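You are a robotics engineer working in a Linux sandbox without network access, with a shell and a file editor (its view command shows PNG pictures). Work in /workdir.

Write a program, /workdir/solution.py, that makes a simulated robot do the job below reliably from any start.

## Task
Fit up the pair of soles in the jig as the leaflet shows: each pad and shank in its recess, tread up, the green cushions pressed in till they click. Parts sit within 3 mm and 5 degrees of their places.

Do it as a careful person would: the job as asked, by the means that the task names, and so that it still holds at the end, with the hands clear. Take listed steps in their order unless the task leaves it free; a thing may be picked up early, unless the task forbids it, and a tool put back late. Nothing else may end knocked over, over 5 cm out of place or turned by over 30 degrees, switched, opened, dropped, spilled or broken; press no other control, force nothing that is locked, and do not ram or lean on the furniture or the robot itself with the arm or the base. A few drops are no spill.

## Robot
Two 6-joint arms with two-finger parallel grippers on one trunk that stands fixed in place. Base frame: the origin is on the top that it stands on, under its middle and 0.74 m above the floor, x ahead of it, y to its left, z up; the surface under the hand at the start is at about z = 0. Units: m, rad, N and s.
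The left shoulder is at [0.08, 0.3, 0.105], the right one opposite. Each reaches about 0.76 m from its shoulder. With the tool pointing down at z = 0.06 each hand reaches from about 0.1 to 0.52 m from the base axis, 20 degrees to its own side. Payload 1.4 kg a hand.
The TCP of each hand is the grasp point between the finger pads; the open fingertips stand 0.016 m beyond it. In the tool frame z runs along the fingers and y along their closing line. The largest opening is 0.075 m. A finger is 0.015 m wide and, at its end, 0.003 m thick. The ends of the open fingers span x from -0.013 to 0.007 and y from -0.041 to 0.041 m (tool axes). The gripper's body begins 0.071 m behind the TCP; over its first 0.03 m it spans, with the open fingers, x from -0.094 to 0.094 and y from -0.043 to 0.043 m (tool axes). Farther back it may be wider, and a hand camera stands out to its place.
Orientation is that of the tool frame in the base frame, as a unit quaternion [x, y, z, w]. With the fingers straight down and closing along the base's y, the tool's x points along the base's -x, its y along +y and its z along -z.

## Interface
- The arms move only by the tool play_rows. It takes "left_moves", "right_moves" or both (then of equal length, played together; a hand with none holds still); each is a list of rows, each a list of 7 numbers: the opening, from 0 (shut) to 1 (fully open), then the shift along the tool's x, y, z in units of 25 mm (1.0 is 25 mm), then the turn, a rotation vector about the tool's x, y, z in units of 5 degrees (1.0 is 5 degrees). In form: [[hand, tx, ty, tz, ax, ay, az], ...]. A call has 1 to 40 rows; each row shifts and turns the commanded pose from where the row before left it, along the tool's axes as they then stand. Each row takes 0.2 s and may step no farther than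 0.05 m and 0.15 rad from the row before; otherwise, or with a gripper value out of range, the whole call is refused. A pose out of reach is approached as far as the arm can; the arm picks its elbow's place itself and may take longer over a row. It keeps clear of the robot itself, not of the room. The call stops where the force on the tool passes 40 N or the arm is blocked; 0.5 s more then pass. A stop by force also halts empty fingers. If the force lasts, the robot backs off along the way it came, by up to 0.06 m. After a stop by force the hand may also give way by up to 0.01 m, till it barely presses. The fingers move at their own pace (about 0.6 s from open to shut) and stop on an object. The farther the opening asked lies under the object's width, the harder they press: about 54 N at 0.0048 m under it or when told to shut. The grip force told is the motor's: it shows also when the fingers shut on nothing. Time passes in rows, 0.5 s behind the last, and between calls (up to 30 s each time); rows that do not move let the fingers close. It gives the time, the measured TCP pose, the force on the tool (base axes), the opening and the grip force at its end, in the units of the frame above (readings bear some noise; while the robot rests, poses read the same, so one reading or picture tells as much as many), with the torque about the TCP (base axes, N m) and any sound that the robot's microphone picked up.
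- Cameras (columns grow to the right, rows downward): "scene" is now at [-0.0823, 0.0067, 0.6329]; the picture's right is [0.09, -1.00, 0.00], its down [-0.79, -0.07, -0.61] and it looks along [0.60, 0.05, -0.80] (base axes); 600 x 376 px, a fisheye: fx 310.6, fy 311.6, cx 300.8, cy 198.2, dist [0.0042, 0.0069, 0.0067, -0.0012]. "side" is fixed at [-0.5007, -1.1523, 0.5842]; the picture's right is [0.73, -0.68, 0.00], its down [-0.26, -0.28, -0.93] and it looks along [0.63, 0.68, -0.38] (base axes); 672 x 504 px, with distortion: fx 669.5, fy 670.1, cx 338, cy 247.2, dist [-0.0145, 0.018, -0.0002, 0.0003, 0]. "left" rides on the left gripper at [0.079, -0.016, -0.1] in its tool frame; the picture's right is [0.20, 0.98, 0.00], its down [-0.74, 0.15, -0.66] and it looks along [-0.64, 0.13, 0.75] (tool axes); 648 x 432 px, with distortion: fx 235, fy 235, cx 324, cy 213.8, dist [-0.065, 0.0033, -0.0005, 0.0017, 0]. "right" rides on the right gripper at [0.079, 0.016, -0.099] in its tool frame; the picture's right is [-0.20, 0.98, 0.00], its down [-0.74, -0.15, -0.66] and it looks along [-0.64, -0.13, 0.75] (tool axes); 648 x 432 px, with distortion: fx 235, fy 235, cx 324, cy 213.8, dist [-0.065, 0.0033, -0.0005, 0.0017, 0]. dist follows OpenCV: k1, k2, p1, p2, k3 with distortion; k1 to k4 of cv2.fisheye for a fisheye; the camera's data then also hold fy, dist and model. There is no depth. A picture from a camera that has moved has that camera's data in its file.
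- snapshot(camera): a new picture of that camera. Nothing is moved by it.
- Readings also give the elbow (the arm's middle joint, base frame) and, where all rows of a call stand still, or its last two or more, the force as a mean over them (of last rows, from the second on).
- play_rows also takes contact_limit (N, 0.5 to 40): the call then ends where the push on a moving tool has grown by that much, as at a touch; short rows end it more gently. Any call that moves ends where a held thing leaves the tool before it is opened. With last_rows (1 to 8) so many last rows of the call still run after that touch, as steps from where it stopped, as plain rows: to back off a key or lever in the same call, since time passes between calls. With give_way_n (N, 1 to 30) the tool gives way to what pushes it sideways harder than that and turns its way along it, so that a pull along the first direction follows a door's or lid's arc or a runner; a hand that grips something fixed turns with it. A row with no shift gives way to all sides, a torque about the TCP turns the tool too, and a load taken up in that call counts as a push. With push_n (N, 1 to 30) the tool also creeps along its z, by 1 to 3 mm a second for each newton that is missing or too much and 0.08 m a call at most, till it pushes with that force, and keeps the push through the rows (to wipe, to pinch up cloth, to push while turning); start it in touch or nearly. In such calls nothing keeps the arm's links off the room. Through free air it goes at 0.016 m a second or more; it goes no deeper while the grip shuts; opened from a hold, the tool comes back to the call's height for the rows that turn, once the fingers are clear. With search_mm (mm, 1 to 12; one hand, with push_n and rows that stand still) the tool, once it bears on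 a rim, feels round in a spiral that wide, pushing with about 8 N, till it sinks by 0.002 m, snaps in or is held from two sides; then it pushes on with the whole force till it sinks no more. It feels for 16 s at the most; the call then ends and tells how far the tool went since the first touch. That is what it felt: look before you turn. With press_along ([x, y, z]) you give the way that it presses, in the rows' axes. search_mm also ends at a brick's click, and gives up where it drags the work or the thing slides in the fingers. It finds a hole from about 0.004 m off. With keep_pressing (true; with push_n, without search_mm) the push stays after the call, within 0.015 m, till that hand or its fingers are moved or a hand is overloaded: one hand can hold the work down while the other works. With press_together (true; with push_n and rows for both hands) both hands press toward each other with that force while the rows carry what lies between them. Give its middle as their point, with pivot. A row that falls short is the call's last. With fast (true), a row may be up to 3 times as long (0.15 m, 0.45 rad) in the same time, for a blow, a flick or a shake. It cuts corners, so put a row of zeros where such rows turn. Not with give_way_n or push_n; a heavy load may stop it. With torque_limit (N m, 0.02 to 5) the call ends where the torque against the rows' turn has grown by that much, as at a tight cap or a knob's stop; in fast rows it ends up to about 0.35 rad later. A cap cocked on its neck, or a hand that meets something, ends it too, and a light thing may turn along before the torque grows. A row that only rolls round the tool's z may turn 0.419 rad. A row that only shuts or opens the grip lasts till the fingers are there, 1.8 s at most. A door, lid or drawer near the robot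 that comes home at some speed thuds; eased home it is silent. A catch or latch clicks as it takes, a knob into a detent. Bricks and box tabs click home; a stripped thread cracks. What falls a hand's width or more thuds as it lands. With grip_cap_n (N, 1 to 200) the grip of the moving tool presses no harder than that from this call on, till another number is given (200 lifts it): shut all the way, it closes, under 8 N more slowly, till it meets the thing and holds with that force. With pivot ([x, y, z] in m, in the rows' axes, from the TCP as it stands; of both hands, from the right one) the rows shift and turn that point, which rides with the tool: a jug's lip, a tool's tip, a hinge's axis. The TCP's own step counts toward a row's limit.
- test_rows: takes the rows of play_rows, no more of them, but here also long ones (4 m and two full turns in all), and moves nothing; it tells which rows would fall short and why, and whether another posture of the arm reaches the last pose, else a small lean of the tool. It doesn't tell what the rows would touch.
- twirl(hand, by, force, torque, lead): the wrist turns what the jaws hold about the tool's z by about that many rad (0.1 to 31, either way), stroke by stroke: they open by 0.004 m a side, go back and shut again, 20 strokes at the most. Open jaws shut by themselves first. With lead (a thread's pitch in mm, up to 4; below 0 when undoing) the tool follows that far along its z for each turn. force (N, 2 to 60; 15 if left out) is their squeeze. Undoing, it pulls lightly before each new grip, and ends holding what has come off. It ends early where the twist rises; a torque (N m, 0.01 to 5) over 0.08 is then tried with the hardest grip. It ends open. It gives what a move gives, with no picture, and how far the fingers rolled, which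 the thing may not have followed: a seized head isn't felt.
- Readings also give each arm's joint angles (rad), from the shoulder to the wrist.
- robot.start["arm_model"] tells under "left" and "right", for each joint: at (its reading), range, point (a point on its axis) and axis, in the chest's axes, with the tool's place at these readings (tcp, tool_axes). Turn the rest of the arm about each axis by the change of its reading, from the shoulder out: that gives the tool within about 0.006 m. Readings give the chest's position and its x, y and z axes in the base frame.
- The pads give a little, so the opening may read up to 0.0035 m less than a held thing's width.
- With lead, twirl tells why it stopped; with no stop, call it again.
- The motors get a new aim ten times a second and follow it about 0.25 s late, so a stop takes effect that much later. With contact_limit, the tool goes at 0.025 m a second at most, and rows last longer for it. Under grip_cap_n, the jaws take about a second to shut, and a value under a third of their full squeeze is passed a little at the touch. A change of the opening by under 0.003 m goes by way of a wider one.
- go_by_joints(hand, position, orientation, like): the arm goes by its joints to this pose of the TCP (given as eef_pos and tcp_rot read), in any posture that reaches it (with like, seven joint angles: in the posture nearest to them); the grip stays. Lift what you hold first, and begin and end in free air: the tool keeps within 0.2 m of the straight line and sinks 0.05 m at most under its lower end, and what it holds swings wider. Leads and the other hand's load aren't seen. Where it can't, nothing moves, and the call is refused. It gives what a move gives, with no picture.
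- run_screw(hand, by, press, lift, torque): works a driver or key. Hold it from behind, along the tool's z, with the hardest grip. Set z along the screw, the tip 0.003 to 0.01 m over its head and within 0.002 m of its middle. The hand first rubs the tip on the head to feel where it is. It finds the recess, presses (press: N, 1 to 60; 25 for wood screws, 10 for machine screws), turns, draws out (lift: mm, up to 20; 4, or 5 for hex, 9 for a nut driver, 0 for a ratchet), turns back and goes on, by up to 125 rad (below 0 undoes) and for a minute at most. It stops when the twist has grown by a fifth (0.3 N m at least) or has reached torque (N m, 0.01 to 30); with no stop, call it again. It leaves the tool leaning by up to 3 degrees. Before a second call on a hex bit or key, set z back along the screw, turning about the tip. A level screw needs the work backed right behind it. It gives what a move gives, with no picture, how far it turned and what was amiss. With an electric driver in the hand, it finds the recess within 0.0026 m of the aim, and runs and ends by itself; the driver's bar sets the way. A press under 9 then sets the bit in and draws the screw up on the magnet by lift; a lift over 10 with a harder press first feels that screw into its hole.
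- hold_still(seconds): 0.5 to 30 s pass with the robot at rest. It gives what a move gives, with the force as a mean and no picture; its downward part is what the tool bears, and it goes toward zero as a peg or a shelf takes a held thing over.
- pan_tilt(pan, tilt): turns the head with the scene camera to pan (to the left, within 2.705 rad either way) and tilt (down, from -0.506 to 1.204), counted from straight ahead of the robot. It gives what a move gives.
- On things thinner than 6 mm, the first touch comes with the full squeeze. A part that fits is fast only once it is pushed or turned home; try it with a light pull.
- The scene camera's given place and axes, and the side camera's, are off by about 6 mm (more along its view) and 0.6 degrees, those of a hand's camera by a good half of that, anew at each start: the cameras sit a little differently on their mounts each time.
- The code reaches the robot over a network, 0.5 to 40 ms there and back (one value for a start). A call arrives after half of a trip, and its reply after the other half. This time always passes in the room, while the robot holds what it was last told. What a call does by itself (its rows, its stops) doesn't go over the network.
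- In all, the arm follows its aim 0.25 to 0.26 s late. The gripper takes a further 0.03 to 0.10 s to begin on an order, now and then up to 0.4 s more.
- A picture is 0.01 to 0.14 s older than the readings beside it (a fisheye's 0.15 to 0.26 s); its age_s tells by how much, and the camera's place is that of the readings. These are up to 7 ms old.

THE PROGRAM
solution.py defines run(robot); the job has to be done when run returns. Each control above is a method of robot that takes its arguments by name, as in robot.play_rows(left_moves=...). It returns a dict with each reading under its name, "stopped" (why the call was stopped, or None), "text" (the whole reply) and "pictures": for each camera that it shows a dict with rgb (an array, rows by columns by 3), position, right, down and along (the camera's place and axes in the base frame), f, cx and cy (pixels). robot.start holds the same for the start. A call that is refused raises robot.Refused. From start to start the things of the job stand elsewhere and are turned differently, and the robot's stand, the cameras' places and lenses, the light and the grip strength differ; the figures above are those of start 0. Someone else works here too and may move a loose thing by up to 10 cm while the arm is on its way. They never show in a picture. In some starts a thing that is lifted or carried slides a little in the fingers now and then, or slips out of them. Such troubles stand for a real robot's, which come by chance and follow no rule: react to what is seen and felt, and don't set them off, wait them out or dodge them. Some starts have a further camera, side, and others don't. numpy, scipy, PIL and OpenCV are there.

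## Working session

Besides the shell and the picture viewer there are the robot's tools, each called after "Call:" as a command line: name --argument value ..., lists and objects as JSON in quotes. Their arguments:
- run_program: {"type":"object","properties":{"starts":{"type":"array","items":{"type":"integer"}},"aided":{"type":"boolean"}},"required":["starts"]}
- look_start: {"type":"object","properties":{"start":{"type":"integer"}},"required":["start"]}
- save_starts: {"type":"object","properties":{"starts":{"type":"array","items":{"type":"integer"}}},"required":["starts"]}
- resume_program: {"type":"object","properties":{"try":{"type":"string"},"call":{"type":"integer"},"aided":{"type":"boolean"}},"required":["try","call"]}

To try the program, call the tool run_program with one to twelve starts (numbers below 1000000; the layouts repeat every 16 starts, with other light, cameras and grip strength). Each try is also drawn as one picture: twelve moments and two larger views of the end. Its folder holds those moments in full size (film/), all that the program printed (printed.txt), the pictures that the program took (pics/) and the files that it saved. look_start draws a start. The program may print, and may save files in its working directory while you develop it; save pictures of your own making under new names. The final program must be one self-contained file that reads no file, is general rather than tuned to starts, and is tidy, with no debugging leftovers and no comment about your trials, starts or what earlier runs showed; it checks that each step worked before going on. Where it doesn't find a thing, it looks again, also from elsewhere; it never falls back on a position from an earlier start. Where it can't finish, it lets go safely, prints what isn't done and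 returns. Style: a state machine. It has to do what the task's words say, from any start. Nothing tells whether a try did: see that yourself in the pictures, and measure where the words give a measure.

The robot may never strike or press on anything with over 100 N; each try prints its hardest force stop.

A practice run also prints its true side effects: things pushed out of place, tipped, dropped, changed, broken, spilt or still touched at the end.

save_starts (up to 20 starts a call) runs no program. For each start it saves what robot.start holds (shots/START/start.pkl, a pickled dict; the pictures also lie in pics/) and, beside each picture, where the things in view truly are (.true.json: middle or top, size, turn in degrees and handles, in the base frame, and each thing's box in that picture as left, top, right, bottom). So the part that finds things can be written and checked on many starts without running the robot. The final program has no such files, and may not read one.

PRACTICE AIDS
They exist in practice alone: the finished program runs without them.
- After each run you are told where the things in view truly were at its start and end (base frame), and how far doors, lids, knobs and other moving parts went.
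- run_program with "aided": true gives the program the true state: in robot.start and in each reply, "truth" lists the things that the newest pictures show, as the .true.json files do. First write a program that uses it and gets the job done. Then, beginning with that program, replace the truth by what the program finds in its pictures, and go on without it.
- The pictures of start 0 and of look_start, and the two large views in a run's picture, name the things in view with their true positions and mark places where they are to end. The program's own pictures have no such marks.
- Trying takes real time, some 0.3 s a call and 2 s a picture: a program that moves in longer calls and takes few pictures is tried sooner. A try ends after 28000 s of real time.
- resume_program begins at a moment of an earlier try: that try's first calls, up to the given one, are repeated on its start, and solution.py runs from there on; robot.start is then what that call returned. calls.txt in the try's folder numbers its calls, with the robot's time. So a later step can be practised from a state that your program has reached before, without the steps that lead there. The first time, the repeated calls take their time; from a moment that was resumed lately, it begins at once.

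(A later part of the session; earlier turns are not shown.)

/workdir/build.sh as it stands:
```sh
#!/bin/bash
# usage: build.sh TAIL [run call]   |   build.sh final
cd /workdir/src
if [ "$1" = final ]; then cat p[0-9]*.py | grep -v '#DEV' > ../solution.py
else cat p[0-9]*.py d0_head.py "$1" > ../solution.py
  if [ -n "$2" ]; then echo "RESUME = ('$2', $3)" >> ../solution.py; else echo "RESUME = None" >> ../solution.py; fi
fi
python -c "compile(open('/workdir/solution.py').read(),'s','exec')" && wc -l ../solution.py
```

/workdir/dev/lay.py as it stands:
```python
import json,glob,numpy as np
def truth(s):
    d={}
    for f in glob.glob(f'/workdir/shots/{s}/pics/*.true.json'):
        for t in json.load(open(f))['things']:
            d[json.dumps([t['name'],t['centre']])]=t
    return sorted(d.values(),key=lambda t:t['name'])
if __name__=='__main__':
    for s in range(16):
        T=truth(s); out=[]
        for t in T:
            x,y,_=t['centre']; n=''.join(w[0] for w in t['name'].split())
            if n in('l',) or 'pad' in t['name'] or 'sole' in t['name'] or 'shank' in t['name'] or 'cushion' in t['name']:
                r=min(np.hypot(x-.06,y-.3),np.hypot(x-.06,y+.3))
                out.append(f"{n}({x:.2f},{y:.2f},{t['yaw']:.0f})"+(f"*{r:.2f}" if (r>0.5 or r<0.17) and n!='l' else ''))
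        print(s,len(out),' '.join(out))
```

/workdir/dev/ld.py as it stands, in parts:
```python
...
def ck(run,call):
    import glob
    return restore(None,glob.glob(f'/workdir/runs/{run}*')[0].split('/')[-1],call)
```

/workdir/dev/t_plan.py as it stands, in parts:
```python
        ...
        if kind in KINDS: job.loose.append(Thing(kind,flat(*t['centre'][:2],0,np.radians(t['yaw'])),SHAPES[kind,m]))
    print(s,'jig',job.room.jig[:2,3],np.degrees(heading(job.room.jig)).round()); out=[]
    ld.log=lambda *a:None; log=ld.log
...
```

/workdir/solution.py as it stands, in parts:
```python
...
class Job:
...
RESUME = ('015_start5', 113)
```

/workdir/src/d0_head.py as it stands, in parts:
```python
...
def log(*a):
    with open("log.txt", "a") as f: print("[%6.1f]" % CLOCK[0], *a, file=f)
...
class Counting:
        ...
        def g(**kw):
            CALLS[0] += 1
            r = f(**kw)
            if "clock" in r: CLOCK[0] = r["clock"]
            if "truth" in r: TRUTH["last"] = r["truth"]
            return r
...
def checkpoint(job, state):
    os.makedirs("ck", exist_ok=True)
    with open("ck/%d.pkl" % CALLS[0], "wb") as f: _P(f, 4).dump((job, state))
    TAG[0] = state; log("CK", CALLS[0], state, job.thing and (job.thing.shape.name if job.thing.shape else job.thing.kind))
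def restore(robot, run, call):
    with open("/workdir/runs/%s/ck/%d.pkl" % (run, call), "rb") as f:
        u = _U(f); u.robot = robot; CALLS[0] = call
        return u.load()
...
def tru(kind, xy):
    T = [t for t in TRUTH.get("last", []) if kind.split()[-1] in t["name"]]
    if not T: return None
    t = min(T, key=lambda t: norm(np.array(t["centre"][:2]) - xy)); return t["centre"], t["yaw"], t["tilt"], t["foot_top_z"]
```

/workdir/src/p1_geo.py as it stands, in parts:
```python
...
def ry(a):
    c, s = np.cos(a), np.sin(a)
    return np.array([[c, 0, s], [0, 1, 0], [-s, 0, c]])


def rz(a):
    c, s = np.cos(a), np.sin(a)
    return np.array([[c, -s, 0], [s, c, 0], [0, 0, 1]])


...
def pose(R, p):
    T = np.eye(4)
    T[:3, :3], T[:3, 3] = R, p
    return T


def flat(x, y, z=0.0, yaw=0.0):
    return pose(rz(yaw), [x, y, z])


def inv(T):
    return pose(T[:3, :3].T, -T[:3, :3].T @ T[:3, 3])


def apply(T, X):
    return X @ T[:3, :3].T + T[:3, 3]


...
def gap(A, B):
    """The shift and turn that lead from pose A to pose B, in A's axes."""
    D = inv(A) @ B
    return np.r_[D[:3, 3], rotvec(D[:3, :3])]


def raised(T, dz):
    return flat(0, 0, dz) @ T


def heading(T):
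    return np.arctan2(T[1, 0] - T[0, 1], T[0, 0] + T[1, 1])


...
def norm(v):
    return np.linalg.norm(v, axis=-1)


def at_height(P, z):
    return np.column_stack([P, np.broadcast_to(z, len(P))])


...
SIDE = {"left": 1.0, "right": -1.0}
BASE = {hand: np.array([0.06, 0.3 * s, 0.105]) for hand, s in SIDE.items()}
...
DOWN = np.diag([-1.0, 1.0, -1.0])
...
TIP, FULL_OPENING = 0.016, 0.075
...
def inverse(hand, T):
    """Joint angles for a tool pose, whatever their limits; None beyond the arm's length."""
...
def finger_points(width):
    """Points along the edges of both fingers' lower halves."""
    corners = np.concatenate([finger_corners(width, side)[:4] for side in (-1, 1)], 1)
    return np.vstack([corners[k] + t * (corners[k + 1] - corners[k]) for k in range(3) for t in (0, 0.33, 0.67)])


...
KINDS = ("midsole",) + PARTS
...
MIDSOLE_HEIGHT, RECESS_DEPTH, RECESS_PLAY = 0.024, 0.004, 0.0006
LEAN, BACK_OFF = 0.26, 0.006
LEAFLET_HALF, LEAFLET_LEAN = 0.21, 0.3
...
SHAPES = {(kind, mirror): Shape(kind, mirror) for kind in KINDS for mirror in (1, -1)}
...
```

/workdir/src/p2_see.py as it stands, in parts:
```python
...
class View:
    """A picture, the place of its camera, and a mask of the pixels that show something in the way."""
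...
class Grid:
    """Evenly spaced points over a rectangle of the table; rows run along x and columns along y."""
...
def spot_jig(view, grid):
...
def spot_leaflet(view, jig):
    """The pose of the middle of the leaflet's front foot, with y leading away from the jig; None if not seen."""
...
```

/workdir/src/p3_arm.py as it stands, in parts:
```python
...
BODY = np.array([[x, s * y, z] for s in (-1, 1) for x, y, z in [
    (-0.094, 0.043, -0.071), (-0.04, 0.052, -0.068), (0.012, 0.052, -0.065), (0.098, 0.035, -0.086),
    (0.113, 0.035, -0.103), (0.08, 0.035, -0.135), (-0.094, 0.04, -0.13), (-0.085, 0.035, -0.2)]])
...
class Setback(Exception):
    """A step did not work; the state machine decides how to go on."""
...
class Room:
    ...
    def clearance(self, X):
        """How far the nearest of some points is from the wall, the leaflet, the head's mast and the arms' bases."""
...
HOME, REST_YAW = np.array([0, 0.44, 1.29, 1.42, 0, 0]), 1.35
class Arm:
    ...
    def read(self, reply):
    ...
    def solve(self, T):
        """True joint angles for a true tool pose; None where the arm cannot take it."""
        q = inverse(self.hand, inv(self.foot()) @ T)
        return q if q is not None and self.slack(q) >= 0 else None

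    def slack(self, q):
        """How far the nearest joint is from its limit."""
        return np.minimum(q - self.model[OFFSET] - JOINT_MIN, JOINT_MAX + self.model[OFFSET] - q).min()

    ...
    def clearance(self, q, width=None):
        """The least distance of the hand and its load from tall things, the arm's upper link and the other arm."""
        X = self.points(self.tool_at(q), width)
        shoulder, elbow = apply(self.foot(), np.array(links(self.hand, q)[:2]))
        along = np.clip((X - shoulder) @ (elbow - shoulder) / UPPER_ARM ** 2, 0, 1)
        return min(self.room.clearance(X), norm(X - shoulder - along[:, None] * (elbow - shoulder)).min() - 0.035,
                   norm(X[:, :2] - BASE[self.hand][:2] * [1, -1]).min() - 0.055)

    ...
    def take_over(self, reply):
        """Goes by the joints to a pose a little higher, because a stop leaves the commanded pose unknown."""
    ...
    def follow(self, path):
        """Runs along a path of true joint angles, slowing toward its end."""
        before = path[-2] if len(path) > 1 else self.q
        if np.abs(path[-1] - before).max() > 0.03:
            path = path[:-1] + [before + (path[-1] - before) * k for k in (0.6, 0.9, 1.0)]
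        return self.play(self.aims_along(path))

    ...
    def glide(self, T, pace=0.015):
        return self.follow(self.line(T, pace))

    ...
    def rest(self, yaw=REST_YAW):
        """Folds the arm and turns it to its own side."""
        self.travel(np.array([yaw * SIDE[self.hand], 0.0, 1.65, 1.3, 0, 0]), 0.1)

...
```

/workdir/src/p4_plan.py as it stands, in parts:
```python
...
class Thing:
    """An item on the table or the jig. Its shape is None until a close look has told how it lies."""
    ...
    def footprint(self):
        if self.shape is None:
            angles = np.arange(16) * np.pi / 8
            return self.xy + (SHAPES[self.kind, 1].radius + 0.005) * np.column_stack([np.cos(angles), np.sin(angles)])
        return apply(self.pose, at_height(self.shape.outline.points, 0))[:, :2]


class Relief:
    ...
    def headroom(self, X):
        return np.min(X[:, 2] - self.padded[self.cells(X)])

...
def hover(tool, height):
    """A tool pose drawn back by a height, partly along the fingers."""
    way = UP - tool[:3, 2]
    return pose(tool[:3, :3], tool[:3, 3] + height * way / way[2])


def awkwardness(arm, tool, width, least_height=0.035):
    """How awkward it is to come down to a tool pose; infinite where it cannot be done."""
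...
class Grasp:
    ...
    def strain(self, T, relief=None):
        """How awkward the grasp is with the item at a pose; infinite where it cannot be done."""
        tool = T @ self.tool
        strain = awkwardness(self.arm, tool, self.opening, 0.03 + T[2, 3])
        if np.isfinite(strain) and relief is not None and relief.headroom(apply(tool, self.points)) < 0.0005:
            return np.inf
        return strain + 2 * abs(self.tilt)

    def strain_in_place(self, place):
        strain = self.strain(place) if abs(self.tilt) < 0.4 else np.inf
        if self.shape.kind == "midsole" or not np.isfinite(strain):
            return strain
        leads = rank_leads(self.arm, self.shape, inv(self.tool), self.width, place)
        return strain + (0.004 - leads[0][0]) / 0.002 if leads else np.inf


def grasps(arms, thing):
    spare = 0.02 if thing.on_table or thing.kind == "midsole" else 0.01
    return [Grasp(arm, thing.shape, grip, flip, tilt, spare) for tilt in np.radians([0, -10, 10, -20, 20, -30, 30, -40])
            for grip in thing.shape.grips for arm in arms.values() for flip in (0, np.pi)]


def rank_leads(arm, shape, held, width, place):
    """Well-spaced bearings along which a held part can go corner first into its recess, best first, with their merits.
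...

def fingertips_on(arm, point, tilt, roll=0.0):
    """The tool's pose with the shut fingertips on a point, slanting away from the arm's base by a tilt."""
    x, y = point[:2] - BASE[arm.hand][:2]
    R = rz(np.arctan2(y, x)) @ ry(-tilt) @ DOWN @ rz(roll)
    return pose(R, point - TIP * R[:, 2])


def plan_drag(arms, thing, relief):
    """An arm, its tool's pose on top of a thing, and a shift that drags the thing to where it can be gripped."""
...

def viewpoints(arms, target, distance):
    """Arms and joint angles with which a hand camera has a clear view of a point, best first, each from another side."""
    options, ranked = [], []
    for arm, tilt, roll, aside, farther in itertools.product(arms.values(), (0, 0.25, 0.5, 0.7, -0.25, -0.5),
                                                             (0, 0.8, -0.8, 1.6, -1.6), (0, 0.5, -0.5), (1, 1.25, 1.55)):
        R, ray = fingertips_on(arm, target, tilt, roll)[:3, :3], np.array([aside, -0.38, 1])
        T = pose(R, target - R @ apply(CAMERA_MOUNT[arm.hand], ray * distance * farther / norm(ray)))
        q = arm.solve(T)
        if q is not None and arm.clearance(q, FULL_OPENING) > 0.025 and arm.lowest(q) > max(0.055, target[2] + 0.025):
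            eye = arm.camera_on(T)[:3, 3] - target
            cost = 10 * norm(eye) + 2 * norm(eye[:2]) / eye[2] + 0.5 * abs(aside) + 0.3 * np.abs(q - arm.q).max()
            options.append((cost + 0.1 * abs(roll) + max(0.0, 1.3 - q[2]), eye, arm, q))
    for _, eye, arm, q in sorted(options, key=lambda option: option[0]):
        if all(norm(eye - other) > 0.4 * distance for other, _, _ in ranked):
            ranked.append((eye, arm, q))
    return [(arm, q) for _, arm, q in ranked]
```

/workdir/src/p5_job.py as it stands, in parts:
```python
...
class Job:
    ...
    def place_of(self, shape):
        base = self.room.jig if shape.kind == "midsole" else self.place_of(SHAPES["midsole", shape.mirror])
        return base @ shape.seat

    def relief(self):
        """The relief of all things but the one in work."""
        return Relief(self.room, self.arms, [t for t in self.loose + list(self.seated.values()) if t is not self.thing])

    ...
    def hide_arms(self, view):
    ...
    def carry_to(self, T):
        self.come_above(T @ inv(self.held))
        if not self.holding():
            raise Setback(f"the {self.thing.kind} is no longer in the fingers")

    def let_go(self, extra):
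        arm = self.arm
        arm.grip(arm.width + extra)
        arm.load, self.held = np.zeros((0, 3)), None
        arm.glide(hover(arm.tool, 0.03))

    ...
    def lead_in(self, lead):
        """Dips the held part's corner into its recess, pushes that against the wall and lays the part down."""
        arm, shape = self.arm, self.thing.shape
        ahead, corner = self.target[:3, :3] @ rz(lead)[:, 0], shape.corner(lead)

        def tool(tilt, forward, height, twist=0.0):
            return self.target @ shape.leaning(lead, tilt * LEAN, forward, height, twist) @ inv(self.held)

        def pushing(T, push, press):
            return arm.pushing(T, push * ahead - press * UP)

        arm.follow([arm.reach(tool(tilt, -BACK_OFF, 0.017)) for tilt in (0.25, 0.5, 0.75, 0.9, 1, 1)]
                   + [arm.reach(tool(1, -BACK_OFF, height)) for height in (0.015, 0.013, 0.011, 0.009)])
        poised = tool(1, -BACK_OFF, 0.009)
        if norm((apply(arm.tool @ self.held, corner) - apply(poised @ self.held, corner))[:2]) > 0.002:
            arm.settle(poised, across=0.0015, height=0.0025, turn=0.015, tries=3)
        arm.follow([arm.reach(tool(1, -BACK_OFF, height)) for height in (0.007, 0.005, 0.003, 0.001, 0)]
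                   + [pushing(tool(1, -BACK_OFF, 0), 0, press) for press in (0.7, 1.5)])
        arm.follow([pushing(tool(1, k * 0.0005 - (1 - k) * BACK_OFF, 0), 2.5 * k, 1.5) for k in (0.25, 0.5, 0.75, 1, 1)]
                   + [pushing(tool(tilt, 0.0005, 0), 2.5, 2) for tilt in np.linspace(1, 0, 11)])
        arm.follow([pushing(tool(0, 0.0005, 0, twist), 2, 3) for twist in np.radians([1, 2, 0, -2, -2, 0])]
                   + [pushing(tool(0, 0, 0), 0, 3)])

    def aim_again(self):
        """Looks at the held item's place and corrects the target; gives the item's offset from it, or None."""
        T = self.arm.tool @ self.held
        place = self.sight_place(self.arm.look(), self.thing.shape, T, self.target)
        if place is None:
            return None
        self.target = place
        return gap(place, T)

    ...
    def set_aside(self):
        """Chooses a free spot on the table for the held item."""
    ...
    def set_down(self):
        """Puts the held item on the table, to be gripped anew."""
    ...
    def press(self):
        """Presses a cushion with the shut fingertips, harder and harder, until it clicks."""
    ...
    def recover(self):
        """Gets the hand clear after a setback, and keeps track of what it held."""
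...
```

```bash
cd /workdir/dev; cat > w12.py <<'EOF'
from ld import *
for run,call,s in (('006_start5',68,5),('006_start1',66,1),('006_start13',67,13)):
    job,_=ck(run,call); t=[t for t in truth(s) if t['name']=='leaflet'][0]
    print(t, job.room.jig[:2,3], np.degrees(heading(job.room.jig)), job.room.leaflet[:2,3], np.degrees(heading(job.room.leaflet)), gap(flat(*t['centre'][:2],0,np.radians(t['yaw'])),job.room.leaflet))
for s in range(16):
    st=pickle.load(open(f'../shots/{s}/start.pkl','rb'))
    class R: start=st
    job=Job(R); view=View(st['pictures']['scene']); job.hide_arms(view)
    _,J=spot_jig(view,Grid((0.1,-0.6),(0.64,0.6),0.006)); L=spot_leaflet(view,J)
    t=[t for t in truth(s) if t['name']=='leaflet']
    print(s,round(_,2),J[:2,3],None if L is None else (gap(J,L)[[0,1,5]]), t and gap(J,flat(*t[0]['centre'][:2],0,np.radians(t[0]['yaw'])))[[0,1,5]], sorted({x['name'] for x in truth(s)}-{'heel cushion','heel pad','shank'}-{a+b for a in ('left ','right ') for b in KINDS}))
EOF
python w12.py
```

```text
{'name': 'leaflet', 'centre': [0.66, -0.107, 0.133], 'size': [0.42, 0.193, 0.265], 'yaw': -91.0, 'tilt': 0, 'foot_top_z': [0.0, 0.265], 'box': [-26, 188, 166, 468]} [ 0.3701 -0.0703] -89.63709605377329 [ 0.5683 -0.1081] -90.54503771500505 [ 0.0027 -0.0917  0.      0.      0.      0.0079]
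{'name': 'leaflet', 'centre': [0.644, 0.004, 0.133], 'size': [0.42, 0.193, 0.265], 'yaw': -91.0, 'tilt': 0, 'foot_top_z': [0.0, 0.265], 'box': [-25, 153, 209, 473]} [0.3703 0.0302] -89.74366059398817 [0.5404 0.004 ] -89.28817867612713 [ 0.0018 -0.1036  0.      0.      0.      0.0299]
{'name': 'leaflet', 'centre': [0.645, -0.039, 0.133], 'size': [0.42, 0.193, 0.265], 'yaw': -91.0, 'tilt': 0, 'foot_top_z': [0.0, 0.265], 'box': [-24, 145, 204, 472]} [ 0.3699 -0.0703] -90.04833713486417 [ 0.5399 -0.0404] -91.59055268944118 [ 0.0033 -0.1051  0.      0.      0.     -0.0103]
0 0.79 [ 0.358 -0.156] [ 0.0045  0.1923 -0.012 ] [ 0.0814  0.2973 -0.0349] ['leaflet']
1 0.84 [0.376 0.036] [0.0645 0.1653 0.0415] [ 0.0413  0.2667 -0.0524] ['leaflet']
2 0.88 [ 0.388 -0.078] [-0.0465  0.1638 -0.0394] [-0.0079  0.2539  0.1047] ['leaflet']
3 0.83 [0.37  0.126] [ 0.006   0.2036 -0.0202] [] []
4 0.68 [ 0.37  -0.282] [-0.1485  0.2003  0.0032] [-0.1179  0.2903 -0.    ] ['leaflet']
5 0.86 [ 0.37  -0.072] [0.018  0.1995 0.0117] [0.0249 0.291  0.0175] ['leaflet']
6 0.7 [ 0.37 -0.27] [-0.108   0.1988  0.0509] [-0.0292  0.2932  0.0524] ['leaflet']
7 0.72 [ 0.37  -0.276] [-0.0825  0.1971  0.001 ] [ 0.0089  0.2849 -0.0175] ['leaflet']
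8 0.83 [0.37 0.03] [0.0045 0.1918 0.0338] [0.0041 0.2833 0.0349] ['leaflet']
9 0.88 [ 0.376 -0.276] [ 0.0165  0.2037 -0.0137] [] []
10 0.88 [ 0.364 -0.06 ] [ 0.0795  0.1949 -0.0485] [ 0.1372  0.2894 -0.0524] ['leaflet']
11 0.87 [0.388 0.03 ] [-0.03    0.1613 -0.0052] [0.0282 0.2521 0.0698] ['leaflet']
12 0.84 [ 0.376 -0.264] [0.0465 0.1617 0.0011] [] []
13 0.84 [ 0.37  -0.078] [0.036  0.1646 0.0571] [-0.0294  0.2762 -0.0524] ['leaflet']
14 0.86 [ 0.37  -0.162] [-0.1125  0.1613 -0.0059] [] []
15 0.87 [ 0.382 -0.06 ] [ 0.0435  0.2028 -0.029 ] [] []
```

```bash
cd /workdir/dev; cat > setup.py <<'EOF'
from ld import *
NAMES={'heel cushion':'cushion'}
def setup(s):
    st=pickle.load(open(f'../shots/{s}/start.pkl','rb')); T=truth(s)
    class R: start=st
    job=Job(R); view=View(st['pictures']['scene']); job.hide_arms(view)
    lf=[t for t in T if t['name']=='leaflet']
    _,J=spot_jig(view,Grid((0.25,-0.4),(0.5,0.3),0.006)); job.room.jig=flat(0.37,J[1,3],0,-np.pi/2)
    job.room.leaflet=flat(*lf[0]['centre'][:2],0,np.radians(lf[0]['yaw']))@flat(0,-0.098) if lf else job.room.jig@inv(J)@spot_leaflet(view,J)
    for a in job.arms.values(): a.u=np.array([REST_YAW*SIDE[a.hand],0,1.65,1.3,0,0])
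    for t in T:
        n=NAMES.get(t['name'],t['name']); m=-1 if n.startswith('right') else 1; kind=n.replace('left ','').replace('right ','')
        if kind in KINDS: job.loose.append(Thing(kind,flat(*t['centre'][:2],0,np.radians(t['yaw'])),SHAPES[kind,m]))
    return job
EOF
cat > w13.py <<'EOF'
from setup import *
for s in range(16):
    job=setup(s); out=[]
    for m in (1,-1):
        sh=SHAPES['toe pad',m]; th=Thing('toe pad',np.eye(4),sh); P=job.place_of(sh)
        G=sorted(((g.strain_in_place(P),k,g) for k,g in enumerate(grasps(job.arms,th))))
        G=[x for x in G if np.isfinite(x[0])]
        out.append(' '.join('%s%d:%.1f[%s]'%(g.arm.hand[0],round(np.degrees(g.tilt)),c,','.join('%d/%.1f'%(round(np.degrees(l)),1e3*mm) for mm,l in rank_leads(g.arm,sh,inv(g.tool),g.width,P))) for c,k,g in G[:3]))
    print(s,job.room.jig[1,3].round(2),gap(job.room.jig,job.room.leaflet)[1].round(3),' || '.join(out))
sh=SHAPES['toe pad',1]; print({round(np.degrees(k)):round(v*1e3,1) for k,v in sh.leeways.items()})
job=setup(12); arm=job.arms['right']
for r in (0.62,0.65,0.68,0.71,0.73):
    p=np.array([0.06+r*np.cos(-0.6),-0.3+r*np.sin(-0.6),0.01])
    for tilt in (0.65,0.8,0.95,1.05):
        T=fingertips_on(arm,p,tilt,np.pi/2); q=inverse('right',T); q2=inverse('right',hover(T,0.035))
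        print(r,tilt,q,None if q2 is None else q2[2].round(2),apply(T,BODY)[:,2].min().round(3),awkwardness(arm,T,0,0.012))
EOF
python w13.py
```

```text
0 -0.15 0.19 r20:0.9[105/4.1,195/2.1,60/1.5] r0:1.5[195/1.4] r-10:1.7[195/1.6] || r0:1.6[345/1.4,225/0.0] r-10:1.9[345/1.5] r10:2.0[345/1.3,225/0.2]
1 0.03 0.176 r-20:2.0[210/1.8] l20:3.1[195/1.2,315/0.4] || l-10:1.8[330/1.6] l-20:1.9[345/1.8,120/1.1]
2 -0.08 0.174 r-10:1.7[195/1.6] r-20:1.9[195/1.9,60/1.0] || r20:2.9[345/1.2,225/0.5]
3 0.13 0.203 l10:2.0[195/1.3,315/0.2] l-20:2.2[195/1.5,315/0.2] l20:2.3[195/1.2,315/0.4] || l20:1.1[75/4.0,345/2.1,120/1.5] l0:1.5[345/1.4,225/0.0] l-10:1.7[345/1.6]
4 -0.29 0.188 r0:1.4[195/1.7] r0:1.5[195/1.4] r10:1.6[195/1.9] || r0:1.4[345/1.7] r0:1.5[345/1.4,225/0.0] r10:1.6[345/1.9]
5 -0.07 0.192 r-10:1.7[195/1.6] r-20:1.9[195/1.9,60/1.0] || r20:2.4[345/1.2,225/0.5]
6 -0.27 0.196 r0:1.4[195/1.7] r0:1.5[195/1.4] r10:1.6[195/1.9] || r0:1.4[345/1.7] r0:1.5[345/1.4,225/0.0] r10:1.6[345/1.9]
7 -0.27 0.187 r0:1.4[195/1.7] r0:1.5[195/1.4] r10:1.6[195/1.9] || r0:1.4[345/1.7] r0:1.5[345/1.4,225/0.0] r10:1.6[345/1.9]
8 0.03 0.185 r-20:2.0[210/1.8] l20:2.7[195/1.2,315/0.4] || l-10:1.8[330/1.6] l-20:1.9[345/1.8,120/1.1]
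9 -0.28 0.21 r0:1.4[195/1.7] r0:1.5[195/1.4] r10:1.6[195/1.9] || r0:1.4[345/1.7] r0:1.5[345/1.4,225/0.0] r10:1.6[345/1.9]
10 -0.06 0.19 r-10:1.7[195/1.6] r-20:1.9[195/1.9,60/1.0] || r20:2.4[345/1.2,225/0.5] l-20:2.8[315/0.6]
11 0.03 0.171 r-20:2.0[210/1.8] l20:3.6[195/1.2,315/0.4] || l-10:1.8[330/1.6] l-20:1.9[345/1.8,120/1.1]
12 -0.27 0.168 r0:1.4[195/1.7] r10:1.6[195/1.9] r-10:1.8[195/1.6] || r0:1.4[345/1.7] r10:1.6[345/1.9] r0:1.8[345/1.4,225/0.0]
13 -0.08 0.177 r-10:1.7[195/1.6] r-20:1.9[195/1.9,60/1.0] || r20:3.0[345/1.2,225/0.5]
14 -0.16 0.177 r20:0.9[105/4.1,195/2.1,60/1.5] r0:1.5[195/1.4] r-10:1.7[195/1.6] || r0:1.6[345/1.4,225/0.0] r-10:1.8[345/1.5] r10:2.1[345/1.3,225/0.2]
15 -0.06 0.203 r-10:1.7[195/1.6] r-20:1.9[195/1.9,60/1.0] || r20:2.4[345/1.2,225/0.5] l-20:2.8[315/0.6]
{0: -0.8, 15: -2.2, 30: -3.4, 45: -0.3, 60: 3.9, 75: 4.0, 90: 4.4, 105: 4.8, 120: 4.3, 135: -1.4, 150: -1.0, 165: 0.4, 180: 1.9, 195: 3.3, 210: 3.2, 225: 2.1, 240: 0.6, 255: -2.8, 270: -2.0, 285: -0.6, 300: 0.8, 315: 2.2, 330: 2.2, 345: 0.8}
0.62 0.65 [-0.6861  0.8717  1.1825  0.4392  0.0521  1.5022] 1.2 0.043 inf
0.62 0.8 [-0.6897  0.7902  1.4375  0.1159  0.0643  1.5082] 1.48 0.029 inf
0.62 0.95 [-0.693   0.7602  1.6253 -0.1919  0.0756  1.5166] 1.69 0.015 inf
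0.62 1.05 [-0.695   0.7656  1.7205 -0.3926  0.0824  1.5234] 1.81 0.005 inf
0.65 0.65 [-0.6814  1.0277  0.8918  0.5737  0.0492  1.506 ] 0.92 0.043 inf
0.65 0.8 [-0.6845  0.9096  1.2176  0.2162  0.0606  1.5118] 1.27 0.029 inf
0.65 0.95 [-0.6875  0.8619  1.4343 -0.1028  0.0711  1.5198] 1.51 0.015 inf
0.65 1.05 [-0.6892  0.8585  1.5403 -0.3055  0.0774  1.5263] 1.64 0.005 inf
0.68 0.65 None 0.35 0.043 inf
0.68 0.8 [-0.6799  1.0574  0.9369  0.3489  0.0573  1.515 ] 1.01 0.029 inf
0.68 0.95 [-0.6826  0.9784  1.211   0.0038  0.0671  1.5227] 1.31 0.015 inf
0.68 1.05 [-0.6841  0.963   1.3354 -0.2052  0.0729  1.5289] 1.45 0.005 inf
0.71 0.65 None None 0.043 inf
0.71 0.8 [-0.6758  1.3324  0.3939  0.6167  0.0544  1.5179] 0.62 0.029 inf
0.71 0.95 [-0.6782  1.1251  0.9245  0.1434  0.0636  1.5253] 1.06 0.015 inf
0.71 1.05 [-0.6796  1.0879  1.0876 -0.0826  0.069   1.5311] 1.23 0.005 inf
0.73 0.65 None None 0.043 inf
0.73 0.8 None None 0.029 inf
0.73 0.95 [-0.6755  1.2699  0.6365  0.2865  0.0614  1.5268] 0.84 0.015 1.3894005549321604
0.73 1.05 [-0.6768  1.1945  0.8746  0.0238  0.0666  1.5325] 1.05 0.005 inf
```

```bash
cd /workdir/dev; cat > w14.py <<'EOF'
from setup import *
for s,xy in ((4,(0.65,-0.66)),(6,(0.63,-0.67)),(12,(0.64,-0.71)),(3,(0.68,0.46)),(10,(0.64,0.18))):
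    job=setup(s); th=job.thing=min(job.loose,key=lambda t:norm(t.xy-xy)); job.loose=[t for t in job.loose if t.kind not in ('midsole','shank','cushion') or t is th]; rel=job.relief()
    arm=job.arms['right' if xy[1]<0 else 'left']; print(s,th.kind,th.xy,job.room.leaflet[:2,3])
    for tilt in (0.45,0.65,0.8,0.95):
      for roll in (np.pi/2,-np.pi/2,0):
        T=fingertips_on(arm,th.top,tilt,roll); q=arm.solve(T)
        if q is not None: print('  ',tilt,round(roll,1),q,round(arm.clearance(q,0),3),round(arm.slack(q),2),apply(T,BODY)[:,2].min().round(3),awkwardness(arm,T,0,0.012))
    try: print(plan_drag(job.arms,th,rel)[2])
    except Setback as e: print(e)
EOF
python w14.py
```

```text
4 inner pad [ 0.648 -0.659] [ 0.5581 -0.1574]
   0.8 1.6 [-0.6264  1.122   0.8273  0.4038  0.0512  1.5112] 0.098 0.33 0.03 0.38491596209989143
   0.8 -1.6 [-0.4692  1.1229  0.8277  0.403  -0.0604 -1.5196] 0.086 0.33 0.03 0.385260836459539
   0.95 1.6 [-0.6292  1.0261  1.1338  0.0433  0.0618  1.5178] 0.103 0.48 0.016 0.19326296655496675
   0.95 -1.6 [-0.4668  1.0271  1.1342  0.0423 -0.0693 -1.5278] 0.097 0.47 0.016 0.19513879414346982
   0.95 0 [-0.5476  1.1116  0.8238  0.2664 -0.0041 -0.0048] 0.098 0.32 -0.012 inf
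[-0.1222  0.0445  0.    ]
6 heel pad [ 0.63  -0.671] [ 0.566  -0.2527]
   0.8 1.6 [-0.6565  1.0667  0.934   0.3523  0.0519  1.5101] 0.044 0.43 0.03 0.2631208108808349
   0.8 -1.6 [-0.4968  1.0677  0.9344  0.3515 -0.0615 -1.5189] 0.047 0.43 0.03 0.2635804559871403
   0.95 1.6 [-0.6594  0.987   1.2092  0.0069  0.0627  1.5168] 0.04 0.48 0.016 0.19307443141011005
   0.95 -1.6 [-0.4943  0.9881  1.2095  0.0059 -0.0705 -1.5273] 0.042 0.47 0.016 0.19503444896161706
   0.95 0 [-0.5765  1.0558  0.9311  0.2148 -0.0043 -0.005 ] 0.075 0.43 -0.012 inf
neither arm can get at the left heel pad
12 shank [ 0.637 -0.709] [ 0.5375 -0.307 ]
   0.95 1.6 [-0.6951  1.119   0.9553  0.1284  0.0593  1.5189] 0.022 0.46 0.015 1.1496338158686377
   0.95 -1.6 [-0.538   1.12    0.9557  0.1273 -0.0676 -1.53  ] 0.023 0.46 0.015 1.0889247928013293
neither arm can get at the left shank
3 outer pad [0.681 0.458] [0.5735 0.122 ]
   0.65 1.6 [0.1662 0.9855 0.9908 0.5288 0.0517 1.5059] 0.004 0.49 0.044 inf
   0.65 -1.6 [ 0.3315  0.985   0.9907  0.529  -0.0467 -1.5028] -0.009 0.49 0.044 inf
   0.8 1.6 [0.163  0.8815 1.2886 0.1851 0.0631 1.5121] 0.003 0.49 0.03 inf
   0.8 -1.6 [ 0.335   0.881   1.2884  0.1854 -0.0588 -1.5081] -0.007 0.49 0.03 inf
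   0.8 0 [0.2488 0.9804 0.9758 0.397  0.0023 0.0019] 0.047 0.48 0.012 inf
   0.95 1.6 [ 0.16    0.8398  1.495  -0.1296  0.0736  1.5204] 0.002 0.48 0.016 inf
   0.95 -1.6 [ 0.3382  0.8393  1.4949 -0.1292 -0.07   -1.5157] -0.011 0.48 0.016 inf
   0.95 0 [0.2489 0.8681 1.2868 0.0483 0.0019 0.0022] 0.044 0.79 -0.012 inf
neither arm can get at the left outer pad
10 toe pad [0.636 0.183] [ 0.56   -0.1853]
   0.45 1.6 [-0.2863  0.9155  1.0129  0.7762  0.0343  1.492 ] 0.057 0.51 0.061 0.18856714769531652
   0.45 -1.6 [-0.1139  0.9159  1.013   0.7761 -0.0388 -1.4935] 0.042 0.51 0.061 0.18882895888384219
   0.65 1.6 [-0.2919  0.7488  1.4195  0.3369  0.0526  1.4958] 0.06 0.5 0.044 0.18924109469390485
   0.65 -1.6 [-0.1084  0.7493  1.4195  0.3367 -0.0567 -1.4982] 0.046 0.5 0.044 0.18968289612949807
   0.65 0 [-0.2001  0.8615  1.1118  0.53   -0.0021 -0.0012] 0.089 0.61 0.033 0.03280407186862401
   0.8 1.6 [-0.2962  0.6871  1.638   0.0305  0.0662  1.5015] 0.063 0.5 0.03 0.19026678522530807
   0.8 -1.6 [-0.1043  0.6876  1.6381  0.0301 -0.0697 -1.5046] 0.05 0.5 0.03 0.19084044600125263
   0.8 0 [-0.2001  0.74    1.4101  0.2032 -0.0019 -0.0015] 0.104 0.91 0.012 inf
   0.95 1.6 [-0.3001  0.6703  1.8075 -0.2721  0.079   1.5098] 0.065 0.49 0.016 0.19177811299467823
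   0.95 -1.6 [-0.1006  0.6708  1.8076 -0.2725 -0.0819 -1.5136] 0.059 0.49 0.016 0.1924760307329252
   0.95 0 [-0.2002  0.6718  1.6372 -0.1057 -0.0016 -0.0018] 0.107 1.14 -0.012 inf
[-0.13  0.    0.  ]
```

```bash
cd /workdir; python - <<'EOF'
p='/workdir/src/p4_plan.py'; s=open(p).read()
old=s[s.index("def fingertips_on"):s.index("def viewpoints")]
new='''def fingertips_on(arm, point, tilt, roll=0.0, swivel=0.0):
    """The tool's pose with the shut fingertips on a point, slanting away from the arm's base by a tilt."""
    x, y = point[:2] - BASE[arm.hand][:2]
    R = rz(np.arctan2(y, x) + swivel) @ ry(-tilt) @ DOWN @ rz(roll)
    return pose(R, point - TIP * R[:, 2])


def plan_drag(arms, thing, relief):
    """An arm, its tool's pose on top of a thing, and a shift that drags the thing to where it can be gripped."""
    rim, every = at_height(thing.footprint(), thing.pose[2, 3]), grasps(arms, thing)
    points = np.vstack([finger_points(0.0), BODY])

    def cost(arm, tool):
        free = relief.headroom(apply(tool, points)) > 0.002
        return awkwardness(arm, tool, 0.0, 0.012) + np.arccos(-tool[2, 2]) if free else np.inf

    touches = [(arm, fingertips_on(arm, thing.top, tilt, roll, swivel)) for arm in arms.values()
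               for tilt in (0.19, -0.2, 0.4, 0.55, 0.65, 0.75, 0.85, 0.95) for roll in (0, 0.8, -0.8, 1.57, -1.57)
               for swivel in (0, 0.35, -0.35)]
    touches = sorted(((cost(*touch), *touch) for touch in touches), key=lambda touch: touch[0])[:30]
    options = [(np.inf,)]
    for bearing, distance in itertools.product(np.radians(np.arange(0, 360, 15)), (0.05, 0.09, 0.13, 0.17, 0.21)):
        shift = distance * rz(bearing)[:, 0]
        space = min(relief.space(rim + shift * d / distance) for d in np.arange(0.02, distance + 0.02, 0.02))
        onward = min(g.strain(flat(*shift) @ thing.pose, relief) for g in every) if space > 0 else np.inf
        if np.isfinite(onward):
            options += [(first + max(cost(arm, flat(*(k * shift)) @ tool) for k in (0.33, 0.67, 1)) + onward
                         + 0.005 / space + 5 * distance, arm, tool, shift) for first, arm, tool in touches if first < np.inf]
    best = min(options, key=lambda option: option[0])
    if not np.isfinite(best[0]):
        raise Setback(f"neither arm can get at the {thing.shape.name}")
    return best[1:]


'''
s=s.replace(old,new); open(p,'w').write(s)
p='/workdir/src/p5_job.py'; s=open(p).read()
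old=s[s.index("        arm.follow([pushing(tool(1, k * 0.0005"):s.index("    def aim_again")]
new='''        landing = 1.5 * RECESS_DEPTH / np.ptp(shape.outline.points @ rz(lead)[:2, 0]) / LEAN
        arm.follow([pushing(tool(1, k * 0.0005 - (1 - k) * BACK_OFF, 0), 2.5 * k, 1.5) for k in (0.25, 0.5, 0.75, 1, 1)]
                   + [pushing(tool(tilt, 0.0005, 0), 2.5, 2) for tilt in np.linspace(1, landing, 7)])
        arm.follow([pushing(tool(landing * (1 - k), 0.0005, 0, WIGGLE * np.sin(6 * np.pi * k)), 2.2, 3)
                    for k in np.linspace(0, 1, 25)[1:]] + 2 * [pushing(tool(0, 0, 0), 0, 3)])

'''
s=s.replace(old,new); open(p,'w').write(s)
p='/workdir/src/p1_geo.py'; s=open(p).read()
s=s.replace("LEAN, BACK_OFF = 0.26, 0.006","LEAN, BACK_OFF, WIGGLE = 0.26, 0.006, 0.05"); open(p,'w').write(s)
EOF
sed -i 's/^from ld import \*$/from setup import */' dev/t_plan.py
python - <<'EOF'
p='/workdir/dev/t_plan.py'; s=open(p).read()
a=s.index("    st=pickle.load"); b=s.index("    print(s,'jig'")
s=s[:a]+"    job=setup(s)\n"+s[b:]; open(p,'w').write(s)
EOF
cat > src/e9.py <<'EOF'
def trials(self):
    arm, thing, shape = self.arm, self.thing, self.thing.shape
    rng = np.random.default_rng(len(self.seated))
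    self.carry_to(raised(self.target, 0.02))
    leads = [lead for _, lead in rank_leads(arm, shape, self.held, arm.width, self.target)]
    log("leads", np.degrees(leads))
    for k in range(7):
        self.aim_again(); a = rng.uniform(0, 6.28); lead = leads[k % min(2, len(leads))]
        err = np.array([1.0 * np.cos(a), 1.0 * np.sin(a), rng.choice([-1.0, 1.0])]) * (0 < k < 6)
        true = self.target; self.target = true @ flat(err[0] / 1e3, err[1] / 1e3, 0, np.radians(err[2]))
        self.lead_in(lead); self.target = true
        miss = self.aim_again()
        log("TRIAL", shape.name, round(np.degrees(lead)), err.round(1), None if miss is None else (miss * 1e3).round(1), tru(thing.kind, self.target[:2, 3]))
        if k < 6: arm.glide(raised(self.target, 0.018) @ inv(self.held), 0.005)
    self.let_go(0.008); self.loose.remove(thing)
    thing.pose, self.seated[shape.kind, shape.mirror] = self.place_of(shape), thing
    return "check"
def run(robot):
    robot = Counting(robot)
    job, state = restore(robot, *RESUME)
    for k, v in Job(robot).__dict__.items(): job.__dict__.setdefault(k, v)
    for t in job.loose + list(job.seated.values()): t.__dict__.setdefault("moves", 0)
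    for t in job.seated.values(): t.pose = job.place_of(t.shape)
    for a in job.arms.values(): a.friction = np.array([0.0065, 0.007, 0.017, 0.014, 0.014, 0.015])
    job.calibrated = True
    for xy in [(0.294, 0.395), (0.429, -0.519), (0.172, 0.248)]:
        job.thing = min(job.loose, key=lambda t: norm(t.xy - xy)); state = "find"
        try:
            while state != "choose":
                checkpoint(job, state)
                state = trials(job) if state == "place" and job.thing.kind == "toe pad" else getattr(job, state)()
            if job.thing.kind == "cushion": checkpoint(job, "press"); job.press()
        except Setback as e:
            log("SETBACK", e); job.recover()
            if job.held is not None: job.set_aside(); job.set_down()
    arm = job.arm; TAG[0] = "stop"
    arm.take_over(arm.reply)
    arm.rest(); log("rest", arm.aim - arm.u)
EOF
./build.sh e9.py 015_start5 113; cd dev; python t_plan.py 3 6 12 | cut -c1-900
```

```text
1966 ../solution.py
3 jig [0.37  0.128] -90.0
    mid v21 l0 0s | mid v15 l0 0s | sha v18 l0 l0 m2.6/6 1s | sha v28 r-10 m2.6/3 0s | cus v19 l0 m1.9/7 0s | cus v21 r-20 m2.1/6 1s | toe v19 r-10 l10 m1.3/2 1s | toe v18 l0 l0 m1.4/2 1s | inn v25 r0 l-10 m4.9/3 1s | inn v18 l0 m3.5/3 0s | out[0.68 0.46] v7 DRAG(l 0.21 t0.75) l0 m3.2/3 1s | out v27 l-20 m4.1/4 0s | hee v22 r0 l0 m3.5/5 1s | hee v20 l0 m3.2/5 0s
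6 jig [ 0.37  -0.268] -90.0
    mid v9 r10 0s | mid v24 r0 r0 3s | sha v24 l-10 r0 m2.6/6 1s | sha v19 r0 m2.4/6 0s | cus v18 l-30 r0 m1.8/6 2s | cus v13 r-30 r0 m1.9/6 2s | toe v18 r0 m1.7/1 0s | toe v31 r0 m1.7/1 0s | inn v20 r0 m4.1/3 0s | inn v29 r0 m3.8/4 0s | out v27 l0 r0 m3.6/4 1s | out v18 r0 m3.6/3 0s | hee[ 0.63 -0.67] v6 DRAG(r 0.21 t0.85) r0 m3.5/5 1s | hee v33 r-10 m3.3/4 0s
12 jig [ 0.37  -0.268] -90.0
    mid v16 r0 0s | mid v24 r0 0s | sha v30 l0 r0 m2.6/6 1s | sha[ 0.64 -0.71] v4 DRAG(r 0.21 t0.95) r10 r0 m2.4/6 1s | cus v26 l0 r0 m1.8/6 2s | cus v11 r-30 r0 m1.9/6 2s | toe v17 r0 m1.4/1 0s | toe v28 r0 m1.7/1 0s | inn v18 r0 m3.8/4 0s | inn v30 r0 m3.8/4 0s | out v20 l-20 r0 m3.6/4 2s | out v20 r0 m3.6/3 0s | hee[ 0.45 -0.79] v10 DRAG(r 0.17 t0.75) r0 m3.6/5 2s | hee v32 l0 r0 m3.4/5 1s
```

Call:
resume_program --try "015_start5" --call 113 --aided true

```text
start 5: the program ran to its end; ended at 659 s after 215 calls; force stops 0; side effects: none; picture: runs/021_start5/film.png
truly, at the start (base frame, m): right midsole middle [0.37, 0.124, 0.012], turned -88.0 degrees; heel pad middle [0.25, -0.371, 0.006], turned -45.0 degrees; shank middle [0.286, 0.268, 0.005], turned 80.0 degrees; right outer pad middle [0.404, -0.423, 0.006], turned -93.0 degrees; right inner pad middle [0.367, 0.243, 0.006], turned 9.0 degrees; right toe pad middle [0.172, 0.248, 0.006], turned -113.0 degrees; left midsole middle [0.37, -0.264, 0.012], turned -92.0 degrees; heel pad middle [0.481, 0.432, 0.006], turned 84.0 degrees; shank middle [0.202, -0.452, 0.005], turned 75.0 degrees; left outer pad middle [0.442, 0.272, 0.006], turned 62.0 degrees; left inner pad middle [0.526, -0.422, 0.006], turned 44.0 degrees; left toe pad middle [0.429, -0.519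, 0.006], turned -23.0 degrees; heel cushion middle [0.294, 0.395, 0.005], turned 78.0 degrees; heel cushion middle [0.361, -0.353, 0.005], turned -47.0 degrees; leaflet middle [0.66, -0.107, 0.133], turned -91.0 degrees
truly, at the end (base frame, m): right midsole middle [0.371, -0.015, 0.022], turned -90.0 degrees; heel pad middle [0.25, -0.371, 0.006], turned -45.0 degrees; shank middle [0.286, 0.268, 0.005], turned 80.0 degrees; right outer pad middle [0.404, -0.423, 0.006], turned -93.0 degrees; right inner pad middle [0.367, 0.243, 0.006], turned 9.0 degrees; right toe pad middle [0.473, -0.016, 0.036], turned -90.0 degrees; left midsole middle [0.371, -0.125, 0.022], turned -90.0 degrees; heel pad middle [0.481, 0.432, 0.006], turned 84.0 degrees; shank middle [0.202, -0.452, 0.005], turned 75.0 degrees; left outer pad middle [0.442, 0.272, 0.006], turned 62.0 degrees; left inner pad middle [0.526, -0.422, 0.006], turned 44.0 degrees; left toe pad middle [0.474, -0.123, 0.036], turned -91.0 degrees; heel cushion middle [0.311, -0.013, 0.035], turned 77.0 degrees; heel cushion middle [0.361, -0.353, 0.005], turned -47.0 degrees; heel clamp plate middle [0.185, -0.98, 0.015], turned -90.0 degrees
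```

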